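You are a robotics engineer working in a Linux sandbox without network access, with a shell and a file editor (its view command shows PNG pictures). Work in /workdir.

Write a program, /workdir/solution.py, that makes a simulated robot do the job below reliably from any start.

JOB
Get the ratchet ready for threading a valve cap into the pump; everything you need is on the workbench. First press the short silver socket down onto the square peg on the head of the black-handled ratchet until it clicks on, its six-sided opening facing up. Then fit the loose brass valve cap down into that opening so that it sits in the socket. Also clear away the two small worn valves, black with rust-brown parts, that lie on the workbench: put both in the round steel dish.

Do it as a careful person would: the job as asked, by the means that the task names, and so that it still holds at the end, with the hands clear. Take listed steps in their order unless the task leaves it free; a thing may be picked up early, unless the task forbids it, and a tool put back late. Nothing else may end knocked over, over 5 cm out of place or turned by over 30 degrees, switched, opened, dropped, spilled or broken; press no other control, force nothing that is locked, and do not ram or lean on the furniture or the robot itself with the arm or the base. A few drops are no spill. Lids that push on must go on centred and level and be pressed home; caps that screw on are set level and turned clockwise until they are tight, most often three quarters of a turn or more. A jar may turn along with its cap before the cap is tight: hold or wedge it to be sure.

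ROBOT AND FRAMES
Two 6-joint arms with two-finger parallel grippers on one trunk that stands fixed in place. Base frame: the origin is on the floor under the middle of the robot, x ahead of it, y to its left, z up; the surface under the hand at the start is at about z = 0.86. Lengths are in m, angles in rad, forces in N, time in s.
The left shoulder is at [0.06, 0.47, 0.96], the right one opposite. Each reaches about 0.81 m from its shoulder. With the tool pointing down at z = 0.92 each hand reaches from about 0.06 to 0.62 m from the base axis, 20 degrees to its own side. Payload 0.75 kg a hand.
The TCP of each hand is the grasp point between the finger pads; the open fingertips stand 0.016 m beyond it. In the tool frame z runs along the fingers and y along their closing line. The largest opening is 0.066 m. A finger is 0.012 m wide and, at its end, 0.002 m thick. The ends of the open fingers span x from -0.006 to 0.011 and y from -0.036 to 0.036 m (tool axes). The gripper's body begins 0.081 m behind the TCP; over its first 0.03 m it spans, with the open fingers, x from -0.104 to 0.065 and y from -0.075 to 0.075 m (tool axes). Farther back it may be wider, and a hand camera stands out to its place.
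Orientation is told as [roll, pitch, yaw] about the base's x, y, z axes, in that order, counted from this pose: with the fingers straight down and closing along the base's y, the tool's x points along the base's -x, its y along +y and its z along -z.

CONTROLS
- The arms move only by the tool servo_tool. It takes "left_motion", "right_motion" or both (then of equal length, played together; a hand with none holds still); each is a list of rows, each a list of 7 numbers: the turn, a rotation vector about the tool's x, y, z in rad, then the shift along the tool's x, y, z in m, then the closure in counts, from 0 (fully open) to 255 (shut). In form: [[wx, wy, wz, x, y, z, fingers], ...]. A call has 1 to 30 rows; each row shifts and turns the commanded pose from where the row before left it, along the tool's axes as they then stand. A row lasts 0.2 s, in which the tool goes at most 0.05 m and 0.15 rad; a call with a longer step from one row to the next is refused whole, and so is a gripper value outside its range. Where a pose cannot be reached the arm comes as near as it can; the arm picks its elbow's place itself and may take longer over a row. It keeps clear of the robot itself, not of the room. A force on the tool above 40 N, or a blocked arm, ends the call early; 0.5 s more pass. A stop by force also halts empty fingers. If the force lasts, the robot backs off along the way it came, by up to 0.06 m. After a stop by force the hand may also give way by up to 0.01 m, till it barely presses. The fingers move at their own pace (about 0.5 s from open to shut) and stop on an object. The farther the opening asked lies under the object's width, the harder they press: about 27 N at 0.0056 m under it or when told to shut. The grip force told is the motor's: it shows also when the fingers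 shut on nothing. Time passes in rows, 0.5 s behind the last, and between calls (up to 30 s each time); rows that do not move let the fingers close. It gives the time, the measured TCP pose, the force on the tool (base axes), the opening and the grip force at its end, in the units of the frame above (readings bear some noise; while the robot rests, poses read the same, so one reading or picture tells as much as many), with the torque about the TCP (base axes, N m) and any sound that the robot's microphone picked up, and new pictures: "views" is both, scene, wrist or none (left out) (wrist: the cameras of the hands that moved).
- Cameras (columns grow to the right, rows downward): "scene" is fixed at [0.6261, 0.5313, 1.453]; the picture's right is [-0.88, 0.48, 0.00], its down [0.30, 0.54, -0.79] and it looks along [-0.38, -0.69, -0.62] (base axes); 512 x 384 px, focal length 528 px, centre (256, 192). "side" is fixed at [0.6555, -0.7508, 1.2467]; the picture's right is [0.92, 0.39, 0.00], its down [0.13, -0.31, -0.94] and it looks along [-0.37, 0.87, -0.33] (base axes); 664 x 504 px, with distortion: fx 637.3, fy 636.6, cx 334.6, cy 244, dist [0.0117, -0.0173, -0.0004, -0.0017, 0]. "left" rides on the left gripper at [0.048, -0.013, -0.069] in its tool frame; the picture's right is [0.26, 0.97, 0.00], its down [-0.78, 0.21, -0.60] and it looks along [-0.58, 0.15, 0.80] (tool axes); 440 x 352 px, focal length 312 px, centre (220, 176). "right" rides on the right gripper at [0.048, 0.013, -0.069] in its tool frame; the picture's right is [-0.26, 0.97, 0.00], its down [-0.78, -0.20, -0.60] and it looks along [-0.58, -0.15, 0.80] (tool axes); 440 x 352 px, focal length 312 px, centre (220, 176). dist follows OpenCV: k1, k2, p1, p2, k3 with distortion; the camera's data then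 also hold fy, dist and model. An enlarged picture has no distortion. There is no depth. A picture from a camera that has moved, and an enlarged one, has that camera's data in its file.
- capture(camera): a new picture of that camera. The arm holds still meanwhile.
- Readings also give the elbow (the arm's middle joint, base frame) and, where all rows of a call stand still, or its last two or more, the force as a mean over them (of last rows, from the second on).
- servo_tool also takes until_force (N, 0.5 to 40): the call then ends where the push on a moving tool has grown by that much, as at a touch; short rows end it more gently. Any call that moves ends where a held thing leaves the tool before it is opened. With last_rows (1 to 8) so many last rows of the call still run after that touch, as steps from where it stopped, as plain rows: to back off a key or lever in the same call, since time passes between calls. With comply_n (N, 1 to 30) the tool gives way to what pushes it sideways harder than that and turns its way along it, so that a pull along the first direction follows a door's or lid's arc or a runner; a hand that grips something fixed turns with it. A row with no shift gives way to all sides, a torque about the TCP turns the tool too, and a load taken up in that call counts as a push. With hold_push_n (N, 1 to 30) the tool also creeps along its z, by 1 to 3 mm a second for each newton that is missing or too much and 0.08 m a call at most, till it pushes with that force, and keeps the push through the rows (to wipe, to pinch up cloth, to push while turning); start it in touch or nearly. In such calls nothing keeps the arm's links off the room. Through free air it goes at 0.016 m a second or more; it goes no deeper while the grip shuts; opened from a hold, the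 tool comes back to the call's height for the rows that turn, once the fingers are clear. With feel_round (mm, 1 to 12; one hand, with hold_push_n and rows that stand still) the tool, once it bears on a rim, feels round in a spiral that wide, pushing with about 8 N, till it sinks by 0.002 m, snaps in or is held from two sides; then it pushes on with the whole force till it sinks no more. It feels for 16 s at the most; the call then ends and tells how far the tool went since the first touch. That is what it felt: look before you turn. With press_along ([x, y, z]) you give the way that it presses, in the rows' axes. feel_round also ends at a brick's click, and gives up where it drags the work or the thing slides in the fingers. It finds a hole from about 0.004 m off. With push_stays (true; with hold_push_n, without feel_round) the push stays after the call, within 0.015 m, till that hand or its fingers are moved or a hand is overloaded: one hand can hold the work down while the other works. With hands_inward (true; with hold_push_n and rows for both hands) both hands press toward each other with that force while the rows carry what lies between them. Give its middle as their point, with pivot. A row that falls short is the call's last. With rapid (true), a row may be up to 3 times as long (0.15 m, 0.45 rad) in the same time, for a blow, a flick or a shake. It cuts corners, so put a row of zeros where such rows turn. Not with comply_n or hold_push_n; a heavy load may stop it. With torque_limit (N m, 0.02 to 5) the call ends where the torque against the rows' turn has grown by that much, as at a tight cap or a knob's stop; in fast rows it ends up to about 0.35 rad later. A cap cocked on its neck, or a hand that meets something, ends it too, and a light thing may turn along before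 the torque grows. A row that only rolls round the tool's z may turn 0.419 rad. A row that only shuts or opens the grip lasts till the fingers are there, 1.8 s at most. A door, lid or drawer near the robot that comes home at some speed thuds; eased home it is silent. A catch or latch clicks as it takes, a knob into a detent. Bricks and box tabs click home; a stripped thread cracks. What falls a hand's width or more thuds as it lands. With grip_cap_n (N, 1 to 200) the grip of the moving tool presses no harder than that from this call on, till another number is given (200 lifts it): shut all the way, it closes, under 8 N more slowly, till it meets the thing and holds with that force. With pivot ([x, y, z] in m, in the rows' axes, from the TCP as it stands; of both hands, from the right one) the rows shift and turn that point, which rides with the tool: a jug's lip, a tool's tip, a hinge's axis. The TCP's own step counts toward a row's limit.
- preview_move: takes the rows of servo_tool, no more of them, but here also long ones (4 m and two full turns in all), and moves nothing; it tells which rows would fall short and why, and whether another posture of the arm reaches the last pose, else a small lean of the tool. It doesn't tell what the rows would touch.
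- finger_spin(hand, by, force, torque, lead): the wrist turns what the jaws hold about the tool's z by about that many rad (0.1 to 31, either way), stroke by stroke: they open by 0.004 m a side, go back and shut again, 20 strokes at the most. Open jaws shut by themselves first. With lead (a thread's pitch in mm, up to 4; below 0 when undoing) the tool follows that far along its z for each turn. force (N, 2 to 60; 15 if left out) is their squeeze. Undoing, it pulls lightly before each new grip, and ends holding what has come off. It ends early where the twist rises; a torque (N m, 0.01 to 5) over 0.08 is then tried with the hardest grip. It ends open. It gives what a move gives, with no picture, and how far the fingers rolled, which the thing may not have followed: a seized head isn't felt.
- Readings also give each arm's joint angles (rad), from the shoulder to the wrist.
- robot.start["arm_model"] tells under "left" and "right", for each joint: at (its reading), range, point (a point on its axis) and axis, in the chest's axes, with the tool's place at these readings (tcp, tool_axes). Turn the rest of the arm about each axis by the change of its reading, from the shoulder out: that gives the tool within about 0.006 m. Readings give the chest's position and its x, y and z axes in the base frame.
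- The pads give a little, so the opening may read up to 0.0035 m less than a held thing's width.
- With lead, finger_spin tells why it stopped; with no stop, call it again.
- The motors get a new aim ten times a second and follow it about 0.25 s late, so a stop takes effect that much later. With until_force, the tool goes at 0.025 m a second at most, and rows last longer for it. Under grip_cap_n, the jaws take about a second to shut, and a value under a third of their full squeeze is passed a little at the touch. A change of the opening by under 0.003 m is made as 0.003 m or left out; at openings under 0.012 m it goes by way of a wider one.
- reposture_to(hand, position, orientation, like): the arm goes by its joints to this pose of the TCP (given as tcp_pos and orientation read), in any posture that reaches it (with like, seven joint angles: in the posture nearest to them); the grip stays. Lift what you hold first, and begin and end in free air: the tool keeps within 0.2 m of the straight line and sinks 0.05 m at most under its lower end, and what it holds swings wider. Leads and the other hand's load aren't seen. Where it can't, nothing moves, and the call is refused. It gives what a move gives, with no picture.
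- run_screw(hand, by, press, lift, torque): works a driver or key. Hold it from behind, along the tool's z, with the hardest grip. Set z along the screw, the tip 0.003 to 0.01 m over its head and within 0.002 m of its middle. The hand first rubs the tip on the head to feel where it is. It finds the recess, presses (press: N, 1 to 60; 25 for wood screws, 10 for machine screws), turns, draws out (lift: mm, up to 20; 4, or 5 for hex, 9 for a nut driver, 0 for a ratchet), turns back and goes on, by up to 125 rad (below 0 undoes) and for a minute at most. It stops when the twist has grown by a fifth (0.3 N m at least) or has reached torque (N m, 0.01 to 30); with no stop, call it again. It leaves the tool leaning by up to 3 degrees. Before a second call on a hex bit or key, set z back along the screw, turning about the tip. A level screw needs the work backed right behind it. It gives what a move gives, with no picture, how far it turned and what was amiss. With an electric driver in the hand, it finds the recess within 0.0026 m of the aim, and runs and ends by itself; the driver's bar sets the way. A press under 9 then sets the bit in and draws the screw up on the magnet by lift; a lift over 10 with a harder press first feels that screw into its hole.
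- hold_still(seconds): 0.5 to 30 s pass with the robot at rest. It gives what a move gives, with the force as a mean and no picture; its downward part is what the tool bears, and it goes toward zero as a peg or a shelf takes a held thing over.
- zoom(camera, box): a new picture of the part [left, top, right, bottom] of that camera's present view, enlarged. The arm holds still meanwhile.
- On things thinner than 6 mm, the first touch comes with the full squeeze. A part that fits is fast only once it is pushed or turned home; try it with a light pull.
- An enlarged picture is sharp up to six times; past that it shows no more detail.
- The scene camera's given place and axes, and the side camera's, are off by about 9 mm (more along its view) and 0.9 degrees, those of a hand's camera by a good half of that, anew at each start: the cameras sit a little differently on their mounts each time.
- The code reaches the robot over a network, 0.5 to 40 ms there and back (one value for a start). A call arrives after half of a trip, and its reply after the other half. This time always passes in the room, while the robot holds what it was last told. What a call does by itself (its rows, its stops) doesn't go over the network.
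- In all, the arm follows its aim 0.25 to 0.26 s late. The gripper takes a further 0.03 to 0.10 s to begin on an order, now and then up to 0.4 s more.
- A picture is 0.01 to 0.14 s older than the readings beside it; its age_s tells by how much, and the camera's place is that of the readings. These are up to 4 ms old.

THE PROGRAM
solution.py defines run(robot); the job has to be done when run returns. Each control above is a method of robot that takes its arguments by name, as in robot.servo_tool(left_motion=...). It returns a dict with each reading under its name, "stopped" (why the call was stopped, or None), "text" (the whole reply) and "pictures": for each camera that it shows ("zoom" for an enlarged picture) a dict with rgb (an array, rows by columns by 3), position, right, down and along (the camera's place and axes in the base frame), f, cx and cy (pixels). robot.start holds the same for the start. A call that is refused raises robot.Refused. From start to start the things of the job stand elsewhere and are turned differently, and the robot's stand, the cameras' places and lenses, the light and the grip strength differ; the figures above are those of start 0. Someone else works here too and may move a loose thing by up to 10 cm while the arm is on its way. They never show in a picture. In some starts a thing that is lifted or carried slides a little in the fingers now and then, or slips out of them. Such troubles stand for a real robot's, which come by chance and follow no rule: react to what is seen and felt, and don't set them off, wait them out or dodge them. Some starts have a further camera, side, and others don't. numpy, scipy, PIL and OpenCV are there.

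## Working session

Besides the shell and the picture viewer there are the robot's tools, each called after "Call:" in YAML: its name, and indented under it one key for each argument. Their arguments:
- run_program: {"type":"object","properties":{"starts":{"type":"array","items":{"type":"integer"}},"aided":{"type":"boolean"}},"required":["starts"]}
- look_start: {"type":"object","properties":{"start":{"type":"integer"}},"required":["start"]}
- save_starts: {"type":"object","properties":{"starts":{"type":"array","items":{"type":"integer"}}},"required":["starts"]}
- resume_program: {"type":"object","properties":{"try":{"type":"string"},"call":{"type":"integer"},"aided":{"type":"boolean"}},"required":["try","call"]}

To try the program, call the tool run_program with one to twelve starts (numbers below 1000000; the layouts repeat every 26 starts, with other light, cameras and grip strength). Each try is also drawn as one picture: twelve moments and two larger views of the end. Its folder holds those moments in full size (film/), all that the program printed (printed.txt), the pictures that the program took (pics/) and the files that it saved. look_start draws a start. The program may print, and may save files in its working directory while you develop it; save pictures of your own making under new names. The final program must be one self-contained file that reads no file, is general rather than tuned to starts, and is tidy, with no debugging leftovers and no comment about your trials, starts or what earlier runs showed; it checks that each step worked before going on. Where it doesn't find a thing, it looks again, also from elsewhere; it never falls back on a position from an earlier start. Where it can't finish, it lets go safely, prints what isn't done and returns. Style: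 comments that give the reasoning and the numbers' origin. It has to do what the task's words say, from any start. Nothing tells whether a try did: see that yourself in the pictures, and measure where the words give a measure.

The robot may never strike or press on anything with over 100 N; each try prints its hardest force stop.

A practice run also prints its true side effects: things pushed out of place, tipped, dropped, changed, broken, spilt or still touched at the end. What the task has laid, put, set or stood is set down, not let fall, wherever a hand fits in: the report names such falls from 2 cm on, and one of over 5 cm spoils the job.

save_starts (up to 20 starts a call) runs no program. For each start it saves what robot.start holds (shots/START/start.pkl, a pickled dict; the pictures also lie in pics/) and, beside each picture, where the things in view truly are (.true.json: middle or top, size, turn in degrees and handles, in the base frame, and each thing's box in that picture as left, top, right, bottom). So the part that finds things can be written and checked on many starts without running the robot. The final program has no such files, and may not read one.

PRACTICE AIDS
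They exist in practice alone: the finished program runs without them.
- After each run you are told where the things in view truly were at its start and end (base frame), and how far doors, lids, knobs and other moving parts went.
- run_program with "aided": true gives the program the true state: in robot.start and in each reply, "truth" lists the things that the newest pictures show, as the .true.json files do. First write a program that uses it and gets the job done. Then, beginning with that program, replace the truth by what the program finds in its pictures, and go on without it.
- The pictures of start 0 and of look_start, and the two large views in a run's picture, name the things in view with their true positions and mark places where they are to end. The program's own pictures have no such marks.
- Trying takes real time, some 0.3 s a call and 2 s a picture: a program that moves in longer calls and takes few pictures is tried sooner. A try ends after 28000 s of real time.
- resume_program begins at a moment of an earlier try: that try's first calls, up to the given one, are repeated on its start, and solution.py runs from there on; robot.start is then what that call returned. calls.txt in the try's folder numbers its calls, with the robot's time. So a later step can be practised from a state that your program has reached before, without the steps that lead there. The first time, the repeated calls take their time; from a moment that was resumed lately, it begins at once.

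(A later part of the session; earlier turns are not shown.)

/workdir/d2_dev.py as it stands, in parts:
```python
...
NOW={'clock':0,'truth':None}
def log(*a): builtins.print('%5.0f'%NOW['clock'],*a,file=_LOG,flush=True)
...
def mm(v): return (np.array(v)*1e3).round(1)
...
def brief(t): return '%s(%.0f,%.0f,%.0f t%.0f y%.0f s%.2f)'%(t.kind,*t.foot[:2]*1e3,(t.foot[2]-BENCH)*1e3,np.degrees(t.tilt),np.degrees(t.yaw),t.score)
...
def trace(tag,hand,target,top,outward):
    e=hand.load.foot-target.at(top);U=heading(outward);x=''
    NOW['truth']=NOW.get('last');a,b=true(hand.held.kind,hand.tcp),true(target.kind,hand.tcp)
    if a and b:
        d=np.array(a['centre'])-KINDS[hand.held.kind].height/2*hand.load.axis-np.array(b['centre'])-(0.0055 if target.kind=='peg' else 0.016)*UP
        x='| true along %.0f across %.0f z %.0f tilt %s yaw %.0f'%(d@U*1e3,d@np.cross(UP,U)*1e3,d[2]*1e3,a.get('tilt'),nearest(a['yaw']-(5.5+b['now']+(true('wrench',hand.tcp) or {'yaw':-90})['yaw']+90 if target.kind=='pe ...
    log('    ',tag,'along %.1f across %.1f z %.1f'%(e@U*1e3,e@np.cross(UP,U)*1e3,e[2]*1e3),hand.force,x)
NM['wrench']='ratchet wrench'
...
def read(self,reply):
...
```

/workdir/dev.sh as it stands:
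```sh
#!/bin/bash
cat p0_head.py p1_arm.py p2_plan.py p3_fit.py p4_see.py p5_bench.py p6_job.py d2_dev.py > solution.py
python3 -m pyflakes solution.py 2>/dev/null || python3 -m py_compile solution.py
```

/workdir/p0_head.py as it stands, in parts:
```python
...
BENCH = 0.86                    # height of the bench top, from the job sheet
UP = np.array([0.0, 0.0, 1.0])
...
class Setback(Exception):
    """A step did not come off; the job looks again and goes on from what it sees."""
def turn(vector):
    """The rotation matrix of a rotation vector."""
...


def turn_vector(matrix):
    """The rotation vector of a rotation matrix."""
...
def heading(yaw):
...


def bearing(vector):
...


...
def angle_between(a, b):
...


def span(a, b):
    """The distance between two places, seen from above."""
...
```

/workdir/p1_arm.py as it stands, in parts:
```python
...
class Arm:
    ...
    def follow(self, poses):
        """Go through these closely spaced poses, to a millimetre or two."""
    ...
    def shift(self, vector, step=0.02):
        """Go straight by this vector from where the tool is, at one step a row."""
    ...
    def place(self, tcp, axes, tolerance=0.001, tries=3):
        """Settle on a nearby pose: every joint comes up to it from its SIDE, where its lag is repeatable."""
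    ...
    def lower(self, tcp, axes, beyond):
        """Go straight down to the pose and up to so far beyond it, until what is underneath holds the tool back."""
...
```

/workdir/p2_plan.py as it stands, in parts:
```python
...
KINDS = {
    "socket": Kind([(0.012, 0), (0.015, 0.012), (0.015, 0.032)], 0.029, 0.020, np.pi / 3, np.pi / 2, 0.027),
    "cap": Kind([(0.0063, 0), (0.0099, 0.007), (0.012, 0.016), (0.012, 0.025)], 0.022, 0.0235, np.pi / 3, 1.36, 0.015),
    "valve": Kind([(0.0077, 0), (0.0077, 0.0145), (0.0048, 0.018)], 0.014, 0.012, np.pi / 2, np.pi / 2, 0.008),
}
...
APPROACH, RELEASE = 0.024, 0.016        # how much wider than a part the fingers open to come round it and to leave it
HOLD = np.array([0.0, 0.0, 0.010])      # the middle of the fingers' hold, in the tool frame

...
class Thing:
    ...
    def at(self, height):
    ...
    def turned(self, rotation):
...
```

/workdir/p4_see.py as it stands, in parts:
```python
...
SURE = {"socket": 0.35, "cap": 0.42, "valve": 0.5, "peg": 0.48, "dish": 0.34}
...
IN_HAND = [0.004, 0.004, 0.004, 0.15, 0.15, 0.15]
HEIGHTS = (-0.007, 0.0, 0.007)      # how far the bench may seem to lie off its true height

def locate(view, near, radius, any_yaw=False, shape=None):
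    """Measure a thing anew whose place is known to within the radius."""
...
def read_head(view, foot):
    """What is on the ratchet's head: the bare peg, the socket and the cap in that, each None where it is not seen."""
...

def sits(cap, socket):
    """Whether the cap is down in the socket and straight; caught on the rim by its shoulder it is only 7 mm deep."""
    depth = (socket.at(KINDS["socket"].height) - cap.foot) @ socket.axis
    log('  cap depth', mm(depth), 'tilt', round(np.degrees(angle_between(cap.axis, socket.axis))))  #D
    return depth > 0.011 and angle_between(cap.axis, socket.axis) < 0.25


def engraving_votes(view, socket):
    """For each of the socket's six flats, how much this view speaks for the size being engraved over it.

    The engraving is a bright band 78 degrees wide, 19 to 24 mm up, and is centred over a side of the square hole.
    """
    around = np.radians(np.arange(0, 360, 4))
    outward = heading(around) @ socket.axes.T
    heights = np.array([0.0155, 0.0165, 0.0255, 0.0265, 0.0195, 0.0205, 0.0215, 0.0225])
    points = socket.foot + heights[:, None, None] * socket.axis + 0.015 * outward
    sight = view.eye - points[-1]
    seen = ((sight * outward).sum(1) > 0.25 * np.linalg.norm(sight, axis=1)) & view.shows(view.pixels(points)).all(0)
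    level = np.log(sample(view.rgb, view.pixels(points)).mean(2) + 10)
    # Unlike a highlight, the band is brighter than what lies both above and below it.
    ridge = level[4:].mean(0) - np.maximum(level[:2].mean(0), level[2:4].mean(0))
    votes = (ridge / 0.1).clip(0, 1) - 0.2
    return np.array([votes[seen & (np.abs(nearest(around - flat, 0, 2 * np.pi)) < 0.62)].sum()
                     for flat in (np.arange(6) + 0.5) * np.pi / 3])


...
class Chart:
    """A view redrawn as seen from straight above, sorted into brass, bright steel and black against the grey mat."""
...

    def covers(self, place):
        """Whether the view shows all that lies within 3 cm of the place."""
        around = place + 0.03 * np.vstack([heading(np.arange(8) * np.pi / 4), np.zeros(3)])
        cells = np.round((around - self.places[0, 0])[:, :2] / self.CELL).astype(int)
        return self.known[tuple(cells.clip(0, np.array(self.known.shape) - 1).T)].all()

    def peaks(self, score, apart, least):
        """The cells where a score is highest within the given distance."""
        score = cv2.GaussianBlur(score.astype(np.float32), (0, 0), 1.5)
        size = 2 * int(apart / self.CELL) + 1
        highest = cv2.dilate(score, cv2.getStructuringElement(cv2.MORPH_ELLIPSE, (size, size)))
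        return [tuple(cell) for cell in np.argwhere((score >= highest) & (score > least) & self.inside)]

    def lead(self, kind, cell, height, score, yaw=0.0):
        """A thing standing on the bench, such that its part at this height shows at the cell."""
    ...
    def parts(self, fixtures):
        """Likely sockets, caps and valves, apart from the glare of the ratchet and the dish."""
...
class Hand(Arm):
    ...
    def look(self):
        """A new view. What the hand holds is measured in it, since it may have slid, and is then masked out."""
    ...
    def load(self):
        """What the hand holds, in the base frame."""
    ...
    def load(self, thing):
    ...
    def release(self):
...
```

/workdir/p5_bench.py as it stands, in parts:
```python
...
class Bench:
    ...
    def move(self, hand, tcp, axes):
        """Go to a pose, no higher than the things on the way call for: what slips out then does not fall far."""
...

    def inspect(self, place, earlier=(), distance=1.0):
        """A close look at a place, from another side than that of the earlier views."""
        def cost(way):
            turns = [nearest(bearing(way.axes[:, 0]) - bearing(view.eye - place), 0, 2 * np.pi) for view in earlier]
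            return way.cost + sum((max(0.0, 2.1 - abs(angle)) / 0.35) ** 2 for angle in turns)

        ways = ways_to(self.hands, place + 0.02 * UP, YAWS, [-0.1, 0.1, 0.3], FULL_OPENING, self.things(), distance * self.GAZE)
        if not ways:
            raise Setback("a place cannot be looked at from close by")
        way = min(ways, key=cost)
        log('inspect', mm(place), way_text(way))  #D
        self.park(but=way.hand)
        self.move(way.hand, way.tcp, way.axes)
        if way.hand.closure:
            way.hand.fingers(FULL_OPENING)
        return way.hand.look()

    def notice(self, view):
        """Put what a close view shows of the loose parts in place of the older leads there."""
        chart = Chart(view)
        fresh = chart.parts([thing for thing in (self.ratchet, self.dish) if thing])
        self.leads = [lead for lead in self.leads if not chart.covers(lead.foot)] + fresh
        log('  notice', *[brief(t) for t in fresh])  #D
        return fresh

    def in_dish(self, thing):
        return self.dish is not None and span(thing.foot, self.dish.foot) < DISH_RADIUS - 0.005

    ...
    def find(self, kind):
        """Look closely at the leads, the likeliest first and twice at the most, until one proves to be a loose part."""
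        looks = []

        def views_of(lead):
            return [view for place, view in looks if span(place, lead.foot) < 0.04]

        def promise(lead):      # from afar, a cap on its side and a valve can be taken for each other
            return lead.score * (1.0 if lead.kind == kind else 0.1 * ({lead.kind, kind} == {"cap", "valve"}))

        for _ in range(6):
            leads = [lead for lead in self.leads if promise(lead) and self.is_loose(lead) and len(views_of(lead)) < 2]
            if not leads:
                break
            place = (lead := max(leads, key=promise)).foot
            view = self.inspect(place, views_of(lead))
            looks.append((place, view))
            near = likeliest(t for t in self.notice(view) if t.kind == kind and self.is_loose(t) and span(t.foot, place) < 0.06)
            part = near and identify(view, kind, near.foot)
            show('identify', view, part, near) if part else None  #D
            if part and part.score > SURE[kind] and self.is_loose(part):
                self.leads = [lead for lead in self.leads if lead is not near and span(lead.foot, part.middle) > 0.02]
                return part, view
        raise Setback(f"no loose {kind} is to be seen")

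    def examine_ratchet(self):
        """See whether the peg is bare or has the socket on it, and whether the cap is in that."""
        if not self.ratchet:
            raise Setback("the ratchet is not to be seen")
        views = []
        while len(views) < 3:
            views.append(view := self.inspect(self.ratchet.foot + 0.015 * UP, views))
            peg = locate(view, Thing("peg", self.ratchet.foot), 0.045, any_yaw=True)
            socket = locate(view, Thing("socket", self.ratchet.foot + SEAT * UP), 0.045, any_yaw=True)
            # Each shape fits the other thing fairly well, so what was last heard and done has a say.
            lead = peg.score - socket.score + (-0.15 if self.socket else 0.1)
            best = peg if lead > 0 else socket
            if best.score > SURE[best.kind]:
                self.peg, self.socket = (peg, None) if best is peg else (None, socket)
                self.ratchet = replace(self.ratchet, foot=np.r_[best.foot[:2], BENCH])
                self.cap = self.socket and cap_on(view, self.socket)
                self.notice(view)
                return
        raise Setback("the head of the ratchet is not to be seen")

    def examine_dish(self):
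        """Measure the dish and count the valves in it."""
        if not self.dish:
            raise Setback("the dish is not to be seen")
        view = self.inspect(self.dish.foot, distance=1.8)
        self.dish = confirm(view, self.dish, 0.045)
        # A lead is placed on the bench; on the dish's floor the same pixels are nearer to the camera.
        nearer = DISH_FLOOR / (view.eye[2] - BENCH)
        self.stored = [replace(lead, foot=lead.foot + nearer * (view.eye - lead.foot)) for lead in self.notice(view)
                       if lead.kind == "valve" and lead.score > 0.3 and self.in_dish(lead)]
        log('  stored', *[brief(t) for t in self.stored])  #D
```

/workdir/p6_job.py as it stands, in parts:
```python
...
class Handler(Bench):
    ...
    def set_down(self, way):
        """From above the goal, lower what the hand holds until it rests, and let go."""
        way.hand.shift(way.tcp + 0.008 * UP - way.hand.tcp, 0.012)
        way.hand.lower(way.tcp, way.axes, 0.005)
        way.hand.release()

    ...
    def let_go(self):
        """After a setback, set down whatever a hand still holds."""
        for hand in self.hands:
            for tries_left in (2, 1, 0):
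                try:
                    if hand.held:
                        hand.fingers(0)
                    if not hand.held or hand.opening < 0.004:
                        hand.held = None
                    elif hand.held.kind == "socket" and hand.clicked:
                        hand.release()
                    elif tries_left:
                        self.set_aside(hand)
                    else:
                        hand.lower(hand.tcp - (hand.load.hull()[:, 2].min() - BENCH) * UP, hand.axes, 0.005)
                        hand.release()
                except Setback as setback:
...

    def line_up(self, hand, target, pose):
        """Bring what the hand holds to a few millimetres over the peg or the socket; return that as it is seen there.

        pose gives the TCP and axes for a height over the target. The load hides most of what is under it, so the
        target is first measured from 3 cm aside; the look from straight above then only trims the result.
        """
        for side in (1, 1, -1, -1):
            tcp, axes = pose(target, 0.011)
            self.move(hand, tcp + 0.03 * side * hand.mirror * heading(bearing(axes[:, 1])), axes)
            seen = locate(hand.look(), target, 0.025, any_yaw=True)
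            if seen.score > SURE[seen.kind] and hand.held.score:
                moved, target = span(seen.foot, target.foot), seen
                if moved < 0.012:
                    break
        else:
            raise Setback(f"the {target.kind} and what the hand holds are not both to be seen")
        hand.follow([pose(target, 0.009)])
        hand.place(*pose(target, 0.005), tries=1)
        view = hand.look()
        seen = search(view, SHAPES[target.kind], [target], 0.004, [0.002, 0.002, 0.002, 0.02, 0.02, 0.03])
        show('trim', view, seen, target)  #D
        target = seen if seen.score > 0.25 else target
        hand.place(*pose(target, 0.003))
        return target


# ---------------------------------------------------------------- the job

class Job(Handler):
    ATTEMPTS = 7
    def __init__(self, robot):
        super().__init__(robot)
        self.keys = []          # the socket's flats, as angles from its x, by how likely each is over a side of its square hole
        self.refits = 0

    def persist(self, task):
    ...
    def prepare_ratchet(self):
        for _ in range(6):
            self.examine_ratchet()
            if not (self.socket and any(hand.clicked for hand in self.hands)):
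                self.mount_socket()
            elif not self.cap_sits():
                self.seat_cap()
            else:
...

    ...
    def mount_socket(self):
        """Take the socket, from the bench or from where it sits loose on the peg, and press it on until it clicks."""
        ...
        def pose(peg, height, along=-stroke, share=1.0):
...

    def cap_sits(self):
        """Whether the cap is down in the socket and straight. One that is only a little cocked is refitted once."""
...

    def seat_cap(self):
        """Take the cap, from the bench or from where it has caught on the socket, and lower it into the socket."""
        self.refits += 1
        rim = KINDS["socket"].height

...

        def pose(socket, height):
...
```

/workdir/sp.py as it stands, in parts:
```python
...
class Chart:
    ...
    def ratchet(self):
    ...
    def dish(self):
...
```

View /workdir/m.png

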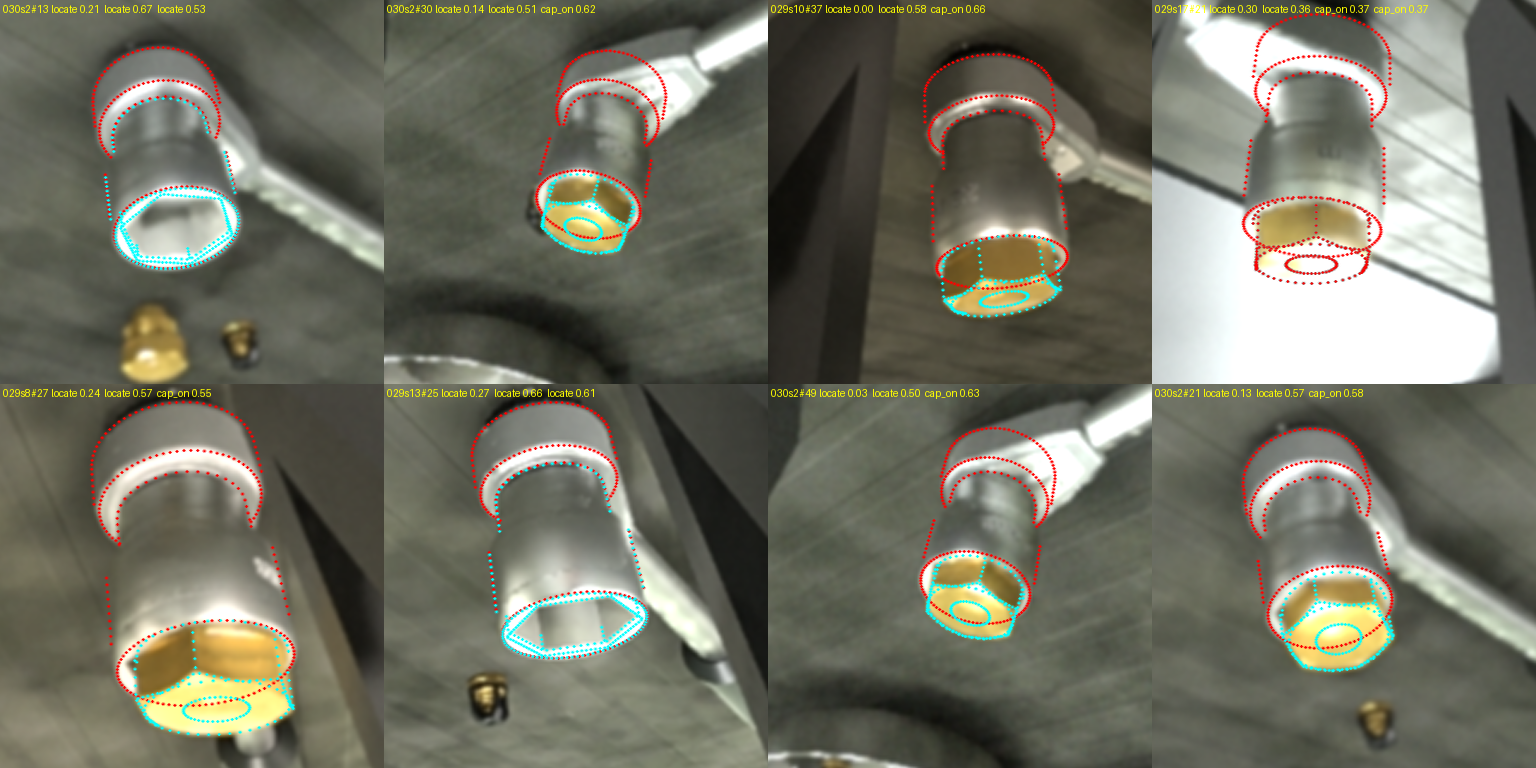

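```bash
cd /workdir && python3 - <<'E'
def sub(f,a,b,n=1):
    s=open(f).read();assert s.count(a)>=1,(f,a);open(f,'w').write(s.replace(a,b) if n==0 else s.replace(a,b,n))
def block(f,a,b,new):
    s=open(f).read();i=s.index(a);j=s.index(b,i) if b else len(s);open(f,'w').write(s[:i]+new+s[j:])
block('p5_bench.py','    def notice(','    def in_dish','''    def spot_parts(self, view):
        return Chart(view).parts([thing for thing in (self.ratchet, self.dish) if thing])

    def notice(self, view, place):
        """Put what a close look shows at the place instead of the older leads there; farther out it counts for less."""
        fresh = [lead if span(lead.foot, place) < 0.06 else replace(lead, score=lead.score / 2) for lead in self.spot_parts(view)]
        self.leads = [lead for lead in self.leads if span(lead.foot, place) > 0.03] + fresh
        log('  notice', *[brief(t) for t in fresh])  #D
        return fresh

''')
sub('p5_bench.py','self.notice(view) if t.kind == kind','self.notice(view, place) if t.kind == kind')
sub('p5_bench.py','''[lead for lead in self.leads if lead is not near and span(lead.foot, part.middle) > 0.02]''','''[lead for lead in self.leads if span(lead.foot, part.middle) > (0.035 if lead.kind == kind else 0.02)]''')
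block('p5_bench.py','    def examine_ratchet(','    def examine_dish','''    def examine_ratchet(self):
        """See what is on the ratchet's head. Anything but what was left there has to be seen from two sides."""
        if not self.ratchet:
            raise Setback("the ratchet is not to be seen")
        views, stages = [], [stage_of(self.socket, self.cap)]
        while len(views) < 4:
            views.append(self.inspect(self.ratchet.foot + 0.015 * UP, views[-2:]))
            peg, socket, cap = read_head(views[-1], self.ratchet.foot)
            if peg or socket:
                self.ratchet = replace(self.ratchet, foot=np.r_[(peg or socket).foot[:2], BENCH])
                stages.append(stage_of(socket, cap))
                if stages[-1] in stages[:-1]:
                    self.peg, self.socket, self.cap = peg, socket, cap
                    return stages[-1]
        raise Setback("the head of the ratchet cannot be made out")

''')
sub('p5_bench.py','view = self.inspect(self.dish.foot, distance=1.8)','view = self.inspect(self.dish.foot, distance=1.8, leans=(-0.1, 0.05))     # steeply, to see past its wall')
sub('p5_bench.py','for lead in self.notice(view)\n','for lead in self.spot_parts(view)\n')
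sub('p5_bench.py','earlier=(), distance=1.0):','earlier=(), distance=1.0, leans=(-0.1, 0.1, 0.3)):')
sub('p5_bench.py','YAWS, [-0.1, 0.1, 0.3], FULL','YAWS, leans, FULL')
block('p4_see.py','    def covers(','    def peaks','')
block('p4_see.py','def sits(','def engraving_votes','''def stage_of(socket, cap):
    """How far the work on the ratchet is. A cap caught on the socket's rim by its shoulder is only 7 mm deep."""
    if not (socket and cap):
        return "socket on" if socket else "bare"
    depth = (socket.at(KINDS["socket"].height) - cap.foot) @ socket.axis
    log('  cap depth', mm(depth), 'tilt', round(np.degrees(angle_between(cap.axis, socket.axis))))  #D
    return "cap in" if depth > 0.012 and angle_between(cap.axis, socket.axis) < 0.25 else "cap caught"


''')
block('p6_job.py','    def cap_sits','    def seat_cap','')
sub('p6_job.py','        self.refits += 1\n','');sub('p6_job.py','        self.refits = 0\n','')
sub('p6_job.py','''            self.examine_ratchet()
            if not (self.socket and any(hand.clicked for hand in self.hands)):
                self.mount_socket()
            elif not self.cap_sits():
''','''            stage = self.examine_ratchet()
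            if stage == "bare" or not any(hand.clicked for hand in self.hands):
                self.mount_socket()
            elif stage != "cap in":
''')
sub('p6_job.py','''        way.hand.shift(way.tcp + 0.008 * UP - way.hand.tcp, 0.012)
        way.hand.lower(way.tcp, way.axes, 0.005)
''','''        way.hand.shift(way.tcp + HEIGHT_DOUBT * UP - way.hand.tcp, 0.012)
        way.hand.lower(way.tcp, way.axes, HEIGHT_DOUBT)
''')
sub('p6_job.py','hand.axes, 0.005)\n                        hand.release()','hand.axes, HEIGHT_DOUBT)\n                        hand.release()')
sub('p2_plan.py','HOLD = np','HEIGHT_DOUBT = 0.012                    # how far the bench may seem to lie off its true height\nHOLD = np')
sub('p4_see.py','      # how far the bench may seem to lie off its true height','      # guesses that, with the slack of a fit, cover HEIGHT_DOUBT')
sub('p2_plan.py','0.032)], 0.029,','0.032)], 0.030,')
block('p6_job.py','    def line_up(','# ---------------------------------------------------------------- the job','''    def line_up(self, hand, target, pose):
        """Bring what the hand holds to a few millimetres over the peg or the socket; return that as it is seen there.

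        pose gives the TCP and axes for a height over the target. The load hides what is straight under it, so the
        target is sighted from aside: first from afar, then from close by on either side. The error in the camera's
        turn misplaces it opposite ways in those two, so their mean is taken.
        """
        sightings = []
        for aside, height, radius in (0.05, 0.025, 0.03), (0.03, 0.012, 0.01), (-0.03, 0.012, 0.01):
            tcp, axes = pose(target, height)
            self.move(hand, tcp + aside * hand.mirror * heading(bearing(axes[:, 1])), axes)
            seen = locate(hand.look(), target, radius, any_yaw=not sightings)
            if seen.score > SURE[seen.kind]:
                sightings.append(target := seen)
            elif not sightings:
                raise Setback(f"the {target.kind} is not where it was")
        NOW['sightings'] = sightings  #D
        if len(sightings) > 2:
            left, right = sightings[-2:]
            target = replace(left, foot=(left.foot + right.foot) / 2).turned(turn(turn_vector(right.axes @ left.axes.T) / 2))
        hand.follow([pose(target, 0.01)])
        hand.look()
        if not hand.held.score:
            raise Setback(f"the {hand.held.kind} cannot be made out between the fingers")
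        hand.place(*pose(target, 0.003))
        return target


''')
sub('d2_dev.py',"    log('    ',tag,","""        if tag=='hover':
            f=lambda t:'(%.1f %.1f %.1f)'%tuple(1e3*(hand.load.foot-t.at(top)-d)@np.array([U,np.cross(UP,U),UP]).T)
            x+=' ERR '+target.kind+' '+' '.join(f(t) for t in NOW['sightings'])+' mean '+f(target)
    log('    ',tag,""")
E
./dev.sh && echo ok
```

```text
ok
```

Call:
run_program:
  starts: [0,1,3,4,5,8]
  aided: true

```text
start 0: the program ran to its end; ended at 228 s after 190 calls; force stops 0; side effects: none; picture: runs/031_start0/film.png
truly, at the start (base frame, m): ratchet wrench drive middle [0.36, 0.042, 0.887], turned to -0.0 degrees (shut 0.0, open 360.0); brass valve cap middle [0.516, 0.066, 0.873], turned -172.0 degrees; wrench socket middle [0.417, 0.13, 0.876], turned -42.0 degrees; worn valve middle [0.41, -0.048, 0.869], turned 50.0 degrees; steel parts dish middle [0.414, -0.218, 0.881], turned -31.0 degrees; worn valve middle [0.412, 0.04, 0.869], turned -33.0 degrees; ratchet wrench middle [0.36, 0.153, 0.874], turned -90.0 degrees; ratchet wrench reversing dial middle [0.36, 0.042, 0.863], turned to -0.0 degrees (shut 0.0, open 40.0); coupler sleeve middle [0.618, 0.218, 1.209], slid to -0.0 (shut 0.0, open 0.005); wheel middle [0.593, -0.084, 0.962], turned to -0.0 degrees (shut 0.0, open 360.0); off button middle [0.616, -0.112, 1.194], slid to -0.0 (shut 0.0, open 0.004); on button middle [0.616, -0.112, 1.214], slid to -0.0 (shut 0.0, open 0.004); flat screwdriver middle [0.552, 0.467, 0.87], turned 1.0 degrees; pressure knob middle [0.689, 0.218, 1.279], turned to 0.0 degrees (shut 0.0, open 330.0); warning tag middle [0.689, -0.256, 1.099], turned to -0.0 degrees (shut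 0.0, open 80.0)
truly, at the end (base frame, m): ratchet wrench drive middle [0.36, 0.042, 0.887], turned to 1.5 degrees (shut 0.0, open 360.0); brass valve cap middle [0.36, 0.04, 0.91], turned 98.0 degrees; wrench socket middle [0.36, 0.042, 0.898], turned -82.0 degrees; worn valve middle [0.434, -0.196, 0.883], turned 59.0 degrees; steel parts dish middle [0.414, -0.218, 0.881], turned -31.0 degrees; worn valve middle [0.401, -0.234, 0.883], turned -94.0 degrees; ratchet wrench middle [0.36, 0.153, 0.874], turned -90.0 degrees; coupler sleeve middle [0.618, 0.218, 1.209], slid to -0.0 (shut 0.0, open 0.005); ratchet wrench reversing dial middle [0.36, 0.042, 0.863], turned to -0.0 degrees (shut 0.0, open 40.0); flat screwdriver middle [0.552, 0.467, 0.87], turned 1.0 degrees; off button middle [0.616, -0.112, 1.194], slid to -0.0 (shut 0.0, open 0.004); on button middle [0.616, -0.112, 1.214], slid to -0.0 (shut 0.0, open 0.004); torque setting grip middle [0.449, 0.559, 0.874], turned to 0.0 degrees (shut 0.0, open 300.0); wheel middle [0.593, -0.084, 0.962], turned to -0.0 degrees (shut 0.0, open 360.0); warning tag middle [0.689, -0.256, 1.099], turned to -0.0 degrees (shut 0.0, open 80.0)
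truly, parts that move: ratchet wrench drive turns from 0 (shut) to 360 (open) degrees: -0 at the start, -0 to 1.5 on the way, 1.5 at the end; ratchet wrench reversing dial turns from 0 (shut) to 40 (open) degrees: -0 at the start, -0 to -0 on the way, -0 at the end; coupler sleeve slides from 0 (shut) to 5 (open) mm: -0 at the start, -0 to -0 on the way, -0 at the end; wheel turns from 0 (shut) to 360 (open) degrees: -0 at the start, -0 to -0 on the way, -0 at the end; off button slides from 0 (shut) to 4 (open) mm: -0 at the start, -0 to -0 on the way, -0 at the end; on button slides from 0 (shut) to 4 (open) mm: -0 at the start, -0 to -0 on the way, -0 at the end; pressure knob turns from 0 (shut) to 330 (open) degrees: 0 at the start, 0 to 0 on the way, 0 at the end; warning tag turns from 0 (shut) to 80 (open) degrees: -0 at the start, -0 to -0 on the way, -0 at the end
Done: the socket has clicked on, the cap sits in it, and both valves are in the dish.

start 1: the program ran to its end; ended at 243 s after 199 calls; force stops 0; side effects: none; picture: runs/031_start1/film.png
truly, at the start (base frame, m): ratchet wrench drive middle [0.31, -0.058, 0.887], turned to -0.0 degrees (shut 0.0, open 360.0); brass valve cap middle [0.459, 0.075, 0.873], turned -94.0 degrees; wrench socket middle [0.449, 0.008, 0.876], turned 50.0 degrees; worn valve middle [0.417, -0.053, 0.869], turned 163.0 degrees; steel parts dish middle [0.38, -0.228, 0.881], turned 1.0 degrees; worn valve middle [0.471, -0.048, 0.869], turned -9.0 degrees; ratchet wrench middle [0.31, 0.053, 0.874], turned -90.0 degrees; ratchet wrench reversing dial middle [0.31, -0.058, 0.863], turned to -0.0 degrees (shut 0.0, open 40.0); wheel middle [0.543, -0.184, 0.962], turned to -0.0 degrees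 (shut 0.0, open 360.0); off button middle [0.566, -0.212, 1.194], slid to -0.0 (shut 0.0, open 0.004); on button middle [0.566, -0.212, 1.214], slid to -0.0 (shut 0.0, open 0.004); coupler sleeve middle [0.568, 0.118, 1.209], slid to -0.0 (shut 0.0, open 0.005); relief valve middle [0.63, -0.039, 1.144], turned 0.0 degrees; brass blanking plug middle [0.635, -0.017, 1.208], turned 0.0 degrees; flat screwdriver middle [0.502, 0.368, 0.87], turned 1.0 degrees; pressure knob middle [0.639, 0.118, 1.279], turned to 0.0 degrees (shut 0.0, open 330.0)
truly, at the end (base frame, m): ratchet wrench drive middle [0.311, -0.059, 0.887], turned to -0.0 degrees (shut 0.0, open 360.0); brass valve cap middle [0.313, -0.059, 0.91], turned -147.0 degrees; wrench socket middle [0.311, -0.059, 0.898], turned 93.0 degrees; worn valve middle [0.394, -0.204, 0.883], turned 152.0 degrees; steel parts dish middle [0.38, -0.228, 0.881], turned 1.0 degrees; worn valve middle [0.373, -0.246, 0.883], turned -74.0 degrees; off button middle [0.566, -0.212, 1.194], slid to -0.0 (shut 0.0, open 0.004); on button middle [0.566, -0.212, 1.214], slid to -0.0 (shut 0.0, open 0.004); flat screwdriver middle [0.502, 0.368, 0.87], turned 1.0 degrees; torque setting grip middle [0.398, 0.459, 0.874], turned to 0.0 degrees (shut 0.0, open 300.0); wheel middle [0.543, -0.184, 0.962], turned to -0.0 degrees (shut 0.0, open 360.0); ratchet wrench middle [0.31, 0.052, 0.874], turned -89.0 degrees; coupler sleeve middle [0.568, 0.118, 1.209], slid to -0.0 (shut 0.0, open 0.005); ratchet wrench reversing dial middle [0.311, -0.059, 0.863], turned to 0.4 degrees (shut 0.0, open 40.0); long-nose pliers middle [0.403, 0.537, 0.866], turned 8.0 degrees; pliers handle middle [0.378, 0.57, 0.866], turned to 16.0 degrees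 (shut 0.0, open 24.0)
truly, parts that move: ratchet wrench drive turns from 0 (shut) to 360 (open) degrees: -0 at the start, -0.1 to -0 on the way, -0 at the end; ratchet wrench reversing dial turns from 0 (shut) to 40 (open) degrees: -0 at the start, -0 to 0.4 on the way, 0.4 at the end; wheel turns from 0 (shut) to 360 (open) degrees: -0 at the start, -0 to -0 on the way, -0 at the end; off button slides from 0 (shut) to 4 (open) mm: -0 at the start, -0 to -0 on the way, -0 at the end; on button slides from 0 (shut) to 4 (open) mm: -0 at the start, -0 to -0 on the way, -0 at the end; coupler sleeve slides from 0 (shut) to 5 (open) mm: -0 at the start, -0 to -0 on the way, -0 at the end; pressure knob turns from 0 (shut) to 330 (open) degrees: 0 at the start, 0 to 0 on the way, 0 at the end; torque setting grip turns from 0 (shut) to 300 (open) degrees: 0 at the start, 0 to 0 on the way, 0 at the end
Done: the socket has clicked on, the cap sits in it, and both valves are in the dish.

start 3: the program ran to its end; ended at 235 s after 194 calls; force stops 0; side effects: none; picture: runs/031_start3/film.png
truly, at the start (base frame, m): ratchet wrench drive middle [0.31, -0.008, 0.887], turned to -0.0 degrees (shut 0.0, open 360.0); brass valve cap middle [0.47, -0.029, 0.873], turned 65.0 degrees; wrench socket middle [0.437, 0.114, 0.876], turned 17.0 degrees; worn valve middle [0.365, 0.052, 0.869], turned -133.0 degrees; steel parts dish middle [0.397, -0.202, 0.881], turned 42.0 degrees; worn valve middle [0.413, -0.02, 0.869], turned 11.0 degrees; ratchet wrench middle [0.31, 0.103, 0.874], turned -90.0 degrees; ratchet wrench reversing dial middle [0.31, -0.008, 0.863], turned to -0.0 degrees (shut 0.0, open 40.0); wheel middle [0.543, -0.134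, 0.962], turned to -0.0 degrees (shut 0.0, open 360.0); off button middle [0.566, -0.162, 1.194], slid to -0.0 (shut 0.0, open 0.004); on button middle [0.566, -0.162, 1.214], slid to -0.0 (shut 0.0, open 0.004); coupler sleeve middle [0.568, 0.168, 1.209], slid to -0.0 (shut 0.0, open 0.005); relief valve middle [0.63, 0.011, 1.144], turned 0.0 degrees; brass blanking plug middle [0.635, 0.033, 1.208], turned 0.0 degrees; warning tag middle [0.639, -0.306, 1.099], turned to -0.0 degrees (shut 0.0, open 80.0); pressure knob middle [0.639, 0.168, 1.279], turned to 0.0 degrees (shut 0.0, open 330.0)
truly, at the end (base frame, m): ratchet wrench drive middle [0.316, -0.01, 0.887], turned to -0.1 degrees (shut 0.0, open 360.0); brass valve cap middle [0.314, -0.01, 0.91], turned 127.0 degrees; wrench socket middle [0.316, -0.01, 0.898], turned 6.0 degrees; worn valve middle [0.385, -0.22, 0.883], turned -169.0 degrees; steel parts dish middle [0.397, -0.202, 0.881], turned 42.0 degrees; worn valve middle [0.412, -0.175, 0.883], turned 9.0 degrees; ratchet wrench middle [0.313, 0.101, 0.874], turned -89.0 degrees; off button middle [0.566, -0.162, 1.194], slid to -0.0 (shut 0.0, open 0.004); coupler sleeve middle [0.568, 0.168, 1.209], slid to -0.0 (shut 0.0, open 0.005); on button middle [0.566, -0.162, 1.214], slid to -0.0 (shut 0.0, open 0.004); flat screwdriver middle [0.502, 0.417, 0.87], turned 1.0 degrees; wheel middle [0.543, -0.134, 0.962], turned to -0.0 degrees (shut 0.0, open 360.0); torque setting grip middle [0.399, 0.509, 0.874], turned to 0.0 degrees (shut 0.0, open 300.0); warning tag middle [0.639, -0.306, 1.099], turned to -0.0 degrees (shut 0.0, open 80.0); ratchet wrench reversing dial middle [0.316, -0.01, 0.863], turned to 0.9 degrees (shut 0.0, open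 40.0); long-nose pliers middle [0.403, 0.587, 0.866], turned 8.0 degrees
truly, parts that move: ratchet wrench drive turns from 0 (shut) to 360 (open) degrees: -0 at the start, -0.1 to -0 on the way, -0.1 at the end; ratchet wrench reversing dial turns from 0 (shut) to 40 (open) degrees: -0 at the start, -0 to 0.9 on the way, 0.9 at the end; wheel turns from 0 (shut) to 360 (open) degrees: -0 at the start, -0 to -0 on the way, -0 at the end; off button slides from 0 (shut) to 4 (open) mm: -0 at the start, -0 to -0 on the way, -0 at the end; on button slides from 0 (shut) to 4 (open) mm: -0 at the start, -0 to -0 on the way, -0 at the end; coupler sleeve slides from 0 (shut) to 5 (open) mm: -0 at the start, -0 to -0 on the way, -0 at the end; warning tag turns from 0 (shut) to 80 (open) degrees: -0 at the start, -0 to -0 on the way, -0 at the end; pressure knob turns from 0 (shut) to 330 (open) degrees: 0 at the start, 0 to 0 on the way, 0 at the end
Done: the socket has clicked on, the cap sits in it, and both valves are in the dish.

start 4: the program ran to its end; ended at 311 s after 254 calls; force stops 0; side effects: none; picture: runs/031_start4/film.png
truly, at the start (base frame, m): ratchet wrench drive middle [0.36, 0.042, 0.887], turned to -0.0 degrees (shut 0.0, open 360.0); brass valve cap middle [0.508, 0.103, 0.873], turned 84.0 degrees; wrench socket middle [0.472, 0.291, 0.876], turned 92.0 degrees; worn valve middle [0.525, -0.084, 0.869], turned -170.0 degrees; steel parts dish middle [0.417, -0.189, 0.881], turned -3.0 degrees; worn valve middle [0.39, -0.034, 0.869], turned -31.0 degrees; ratchet wrench middle [0.36, 0.153, 0.874], turned -90.0 degrees; ratchet wrench reversing dial middle [0.36, 0.042, 0.863], turned to -0.0 degrees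 (shut 0.0, open 40.0); coupler sleeve middle [0.618, 0.218, 1.209], slid to -0.0 (shut 0.0, open 0.005); wheel middle [0.593, -0.084, 0.962], turned to -0.0 degrees (shut 0.0, open 360.0); off button middle [0.616, -0.112, 1.194], slid to -0.0 (shut 0.0, open 0.004); on button middle [0.616, -0.112, 1.214], slid to -0.0 (shut 0.0, open 0.004); relief valve middle [0.68, 0.061, 1.144], turned 0.0 degrees; brass blanking plug middle [0.685, 0.083, 1.208], turned 0.0 degrees; flat screwdriver middle [0.552, 0.467, 0.87], turned 1.0 degrees; pressure knob middle [0.689, 0.218, 1.279], turned to 0.0 degrees (shut 0.0, open 330.0)
truly, at the end (base frame, m): ratchet wrench drive middle [0.361, 0.042, 0.887], turned to -0.1 degrees (shut 0.0, open 360.0); brass valve cap middle [0.361, 0.04, 0.91], turned 35.0 degrees; wrench socket middle [0.361, 0.042, 0.898], turned 95.0 degrees; worn valve middle [0.402, -0.214, 0.883], turned -111.0 degrees; steel parts dish middle [0.417, -0.189, 0.881], turned -3.0 degrees; worn valve middle [0.431, -0.172, 0.883], turned -32.0 degrees; ratchet wrench middle [0.361, 0.153, 0.874], turned -90.0 degrees; coupler sleeve middle [0.618, 0.218, 1.209], slid to -0.0 (shut 0.0, open 0.005); ratchet wrench reversing dial middle [0.361, 0.042, 0.863], turned to 0.0 degrees (shut 0.0, open 40.0); flat screwdriver middle [0.552, 0.467, 0.87], turned 1.0 degrees; off button middle [0.616, -0.112, 1.194], slid to -0.0 (shut 0.0, open 0.004); on button middle [0.616, -0.112, 1.214], slid to -0.0 (shut 0.0, open 0.004); torque setting grip middle [0.449, 0.559, 0.874], turned to 0.0 degrees (shut 0.0, open 300.0); wheel middle [0.593, -0.084, 0.962], turned to -0.0 degrees (shut 0.0, open 360.0)
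truly, parts that move: ratchet wrench drive turns from 0 (shut) to 360 (open) degrees: -0 at the start, -0.1 to -0 on the way, -0.1 at the end; ratchet wrench reversing dial turns from 0 (shut) to 40 (open) degrees: -0 at the start, -0 to 0.1 on the way, 0 at the end; coupler sleeve slides from 0 (shut) to 5 (open) mm: -0 at the start, -0 to -0 on the way, -0 at the end; wheel turns from 0 (shut) to 360 (open) degrees: -0 at the start, -0 to -0 on the way, -0 at the end; off button slides from 0 (shut) to 4 (open) mm: -0 at the start, -0 to -0 on the way, -0 at the end; on button slides from 0 (shut) to 4 (open) mm: -0 at the start, -0 to -0 on the way, -0 at the end; pressure knob turns from 0 (shut) to 330 (open) degrees: 0 at the start, 0 to 0 on the way, 0 at the end; torque setting grip turns from 0 (shut) to 300 (open) degrees: 0 at the start, 0 to 0 on the way, 0 at the end
Looking again: the socket is not where it was.
Done: the socket has clicked on, the cap sits in it, and both valves are in the dish.

start 5: the program ran to its end; ended at 235 s after 196 calls; force stops 0; side effects: none; picture: runs/031_start5/film.png
truly, at the start (base frame, m): ratchet wrench drive middle [0.31, -0.008, 0.887], turned to -0.0 degrees (shut 0.0, open 360.0); brass valve cap middle [0.398, 0.214, 0.873], turned -8.0 degrees; wrench socket middle [0.457, 0.096, 0.876], turned -2.0 degrees; worn valve middle [0.384, -0.057, 0.869], turned 123.0 degrees; steel parts dish middle [0.375, -0.185, 0.881], turned 159.0 degrees; worn valve middle [0.465, 0.005, 0.869], turned 157.0 degrees; ratchet wrench middle [0.31, 0.103, 0.874], turned -90.0 degrees; coupler sleeve middle [0.568, 0.168, 1.209], slid to -0.0 (shut 0.0, open 0.005); wheel middle [0.543, -0.134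, 0.962], turned to -0.0 degrees (shut 0.0, open 360.0); off button middle [0.566, -0.162, 1.194], slid to -0.0 (shut 0.0, open 0.004); on button middle [0.566, -0.162, 1.214], slid to -0.0 (shut 0.0, open 0.004); relief valve middle [0.63, 0.011, 1.144], turned 0.0 degrees; pressure knob middle [0.639, 0.168, 1.279], turned to 0.0 degrees (shut 0.0, open 330.0); brass blanking plug middle [0.635, 0.033, 1.208], turned 0.0 degrees; flat screwdriver middle [0.502, 0.417, 0.87], turned 1.0 degrees; warning tag middle [0.639, -0.306, 1.099], turned to -0.0 degrees (shut 0.0, open 80.0)
truly, at the end (base frame, m): ratchet wrench drive middle [0.311, -0.01, 0.887], turned to 18.2 degrees (shut 0.0, open 360.0); brass valve cap middle [0.311, -0.01, 0.91], turned -36.0 degrees; wrench socket middle [0.311, -0.01, 0.898], turned 25.0 degrees; worn valve middle [0.389, -0.165, 0.883], turned 122.0 degrees; steel parts dish middle [0.375, -0.185, 0.881], turned 159.0 degrees; worn valve middle [0.364, -0.207, 0.883], turned 98.0 degrees; ratchet wrench middle [0.31, 0.101, 0.874], turned -90.0 degrees; off button middle [0.566, -0.162, 1.194], slid to -0.0 (shut 0.0, open 0.004); coupler sleeve middle [0.568, 0.168, 1.209], slid to -0.0 (shut 0.0, open 0.005); on button middle [0.566, -0.162, 1.214], slid to -0.0 (shut 0.0, open 0.004); flat screwdriver middle [0.502, 0.417, 0.87], turned 1.0 degrees; wheel middle [0.543, -0.134, 0.962], turned to -0.0 degrees (shut 0.0, open 360.0); torque setting grip middle [0.399, 0.509, 0.874], turned to 0.0 degrees (shut 0.0, open 300.0); warning tag middle [0.639, -0.306, 1.099], turned to -0.0 degrees (shut 0.0, open 80.0); long-nose pliers middle [0.403, 0.587, 0.866], turned 8.0 degrees; pressure knob middle [0.639, 0.168, 1.279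], turned to 0.0 degrees (shut 0.0, open 330.0)
truly, parts that move: ratchet wrench drive turns from 0 (shut) to 360 (open) degrees: -0 at the start, -0 to 18.2 on the way, 18.2 at the end; coupler sleeve slides from 0 (shut) to 5 (open) mm: -0 at the start, -0 to -0 on the way, -0 at the end; wheel turns from 0 (shut) to 360 (open) degrees: -0 at the start, -0 to -0 on the way, -0 at the end; off button slides from 0 (shut) to 4 (open) mm: -0 at the start, -0 to -0 on the way, -0 at the end; on button slides from 0 (shut) to 4 (open) mm: -0 at the start, -0 to -0 on the way, -0 at the end; pressure knob turns from 0 (shut) to 330 (open) degrees: 0 at the start, 0 to 0 on the way, 0 at the end; warning tag turns from 0 (shut) to 80 (open) degrees: -0 at the start, -0 to -0 on the way, -0 at the end; torque setting grip turns from 0 (shut) to 300 (open) degrees: 0 at the start, 0 to 0 on the way, 0 at the end
Done: the socket has clicked on, the cap sits in it, and both valves are in the dish.

start 8: the program ran to its end; ended at 610 s after 463 calls; force stops 0; side effects: worn valve was dropped, not set down; worn valve was let fall 6 cm into its place; picture: runs/031_start8/film.png
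truly, at the start (base frame, m): ratchet wrench drive middle [0.31, -0.008, 0.887], turned to -0.0 degrees (shut 0.0, open 360.0); brass valve cap middle [0.36, 0.13, 0.873], turned -162.0 degrees; wrench socket middle [0.278, 0.268, 0.876], turned -75.0 degrees; worn valve middle [0.472, -0.135, 0.869], turned 100.0 degrees; steel parts dish middle [0.417, -0.263, 0.881], turned 164.0 degrees; worn valve middle [0.324, -0.05, 0.869], turned 168.0 degrees; ratchet wrench middle [0.31, 0.103, 0.874], turned -90.0 degrees; ratchet wrench reversing dial middle [0.31, -0.008, 0.863], turned to -0.0 degrees (shut 0.0, open 40.0); wheel middle [0.543, -0.134, 0.962], turned to -0.0 degrees (shut 0.0, open 360.0); off button middle [0.566, -0.162, 1.194], slid to -0.0 (shut 0.0, open 0.004); on button middle [0.566, -0.162, 1.214], slid to -0.0 (shut 0.0, open 0.004); coupler sleeve middle [0.568, 0.168, 1.209], slid to -0.0 (shut 0.0, open 0.005); relief valve middle [0.63, 0.011, 1.144], turned 0.0 degrees; brass blanking plug middle [0.635, 0.033, 1.208], turned 0.0 degrees; flat screwdriver middle [0.502, 0.418, 0.87], turned 1.0 degrees; warning tag middle [0.639, -0.305, 1.099], turned to -0.0 degrees (shut 0.0, open 80.0)
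truly, at the end (base frame, m): ratchet wrench drive middle [0.318, -0.014, 0.887], turned to 4.8 degrees (shut 0.0, open 360.0); brass valve cap middle [0.32, -0.012, 0.91], turned 166.0 degrees; wrench socket middle [0.318, -0.014, 0.898], turned -76.0 degrees; worn valve middle [0.334, -0.273, 0.868], turned 90.0 degrees; steel parts dish middle [0.417, -0.263, 0.881], turned 164.0 degrees; worn valve middle [0.429, -0.241, 0.883], turned 138.0 degrees; ratchet wrench middle [0.312, 0.097, 0.874], turned -87.0 degrees; off button middle [0.566, -0.162, 1.194], slid to -0.0 (shut 0.0, open 0.004); on button middle [0.566, -0.162, 1.214], slid to -0.0 (shut 0.0, open 0.004); coupler sleeve middle [0.568, 0.168, 1.209], slid to -0.0 (shut 0.0, open 0.005); flat screwdriver middle [0.502, 0.418, 0.87], turned 1.0 degrees; wheel middle [0.543, -0.134, 0.962], turned to -0.0 degrees (shut 0.0, open 360.0); torque setting grip middle [0.398, 0.509, 0.874], turned to 0.0 degrees (shut 0.0, open 300.0); warning tag middle [0.639, -0.305, 1.099], turned to -0.0 degrees (shut 0.0, open 80.0); ratchet wrench reversing dial middle [0.318, -0.014, 0.863], turned to 0.9 degrees (shut 0.0, open 40.0)
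truly, parts that move: ratchet wrench drive turns from 0 (shut) to 360 (open) degrees: -0 at the start, -0 to 4.9 on the way, 4.8 at the end; ratchet wrench reversing dial turns from 0 (shut) to 40 (open) degrees: -0 at the start, -0 to 3.2 on the way, 0.9 at the end; wheel turns from 0 (shut) to 360 (open) degrees: -0 at the start, -0 to -0 on the way, -0 at the end; off button slides from 0 (shut) to 4 (open) mm: -0 at the start, -0 to -0 on the way, -0 at the end; on button slides from 0 (shut) to 4 (open) mm: -0 at the start, -0 to -0 on the way, -0 at the end; coupler sleeve slides from 0 (shut) to 5 (open) mm: -0 at the start, -0 to -0 on the way, -0 at the end; warning tag turns from 0 (shut) to 80 (open) degrees: -0 at the start, -0 to -0 on the way, -0 at the end; torque setting grip turns from 0 (shut) to 300 (open) degrees: 0 at the start, 0 to 0 on the way, 0 at the end
Looking again: the socket does not go onto the peg.
Looking again: stopped in row 8 (right hand): the held thing left the tool; the commanded pose is now the measured one.
Looking again: the valve is not where it was.
Looking again: the valve is not where it was.
Looking again: the valve is not where it was.
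Looking again: the valve is not where it was.
Looking again: the valve is not where it was.
Looking again: the valve is not where it was.
Not done: only 1 of the two valves seen in the dish.
```

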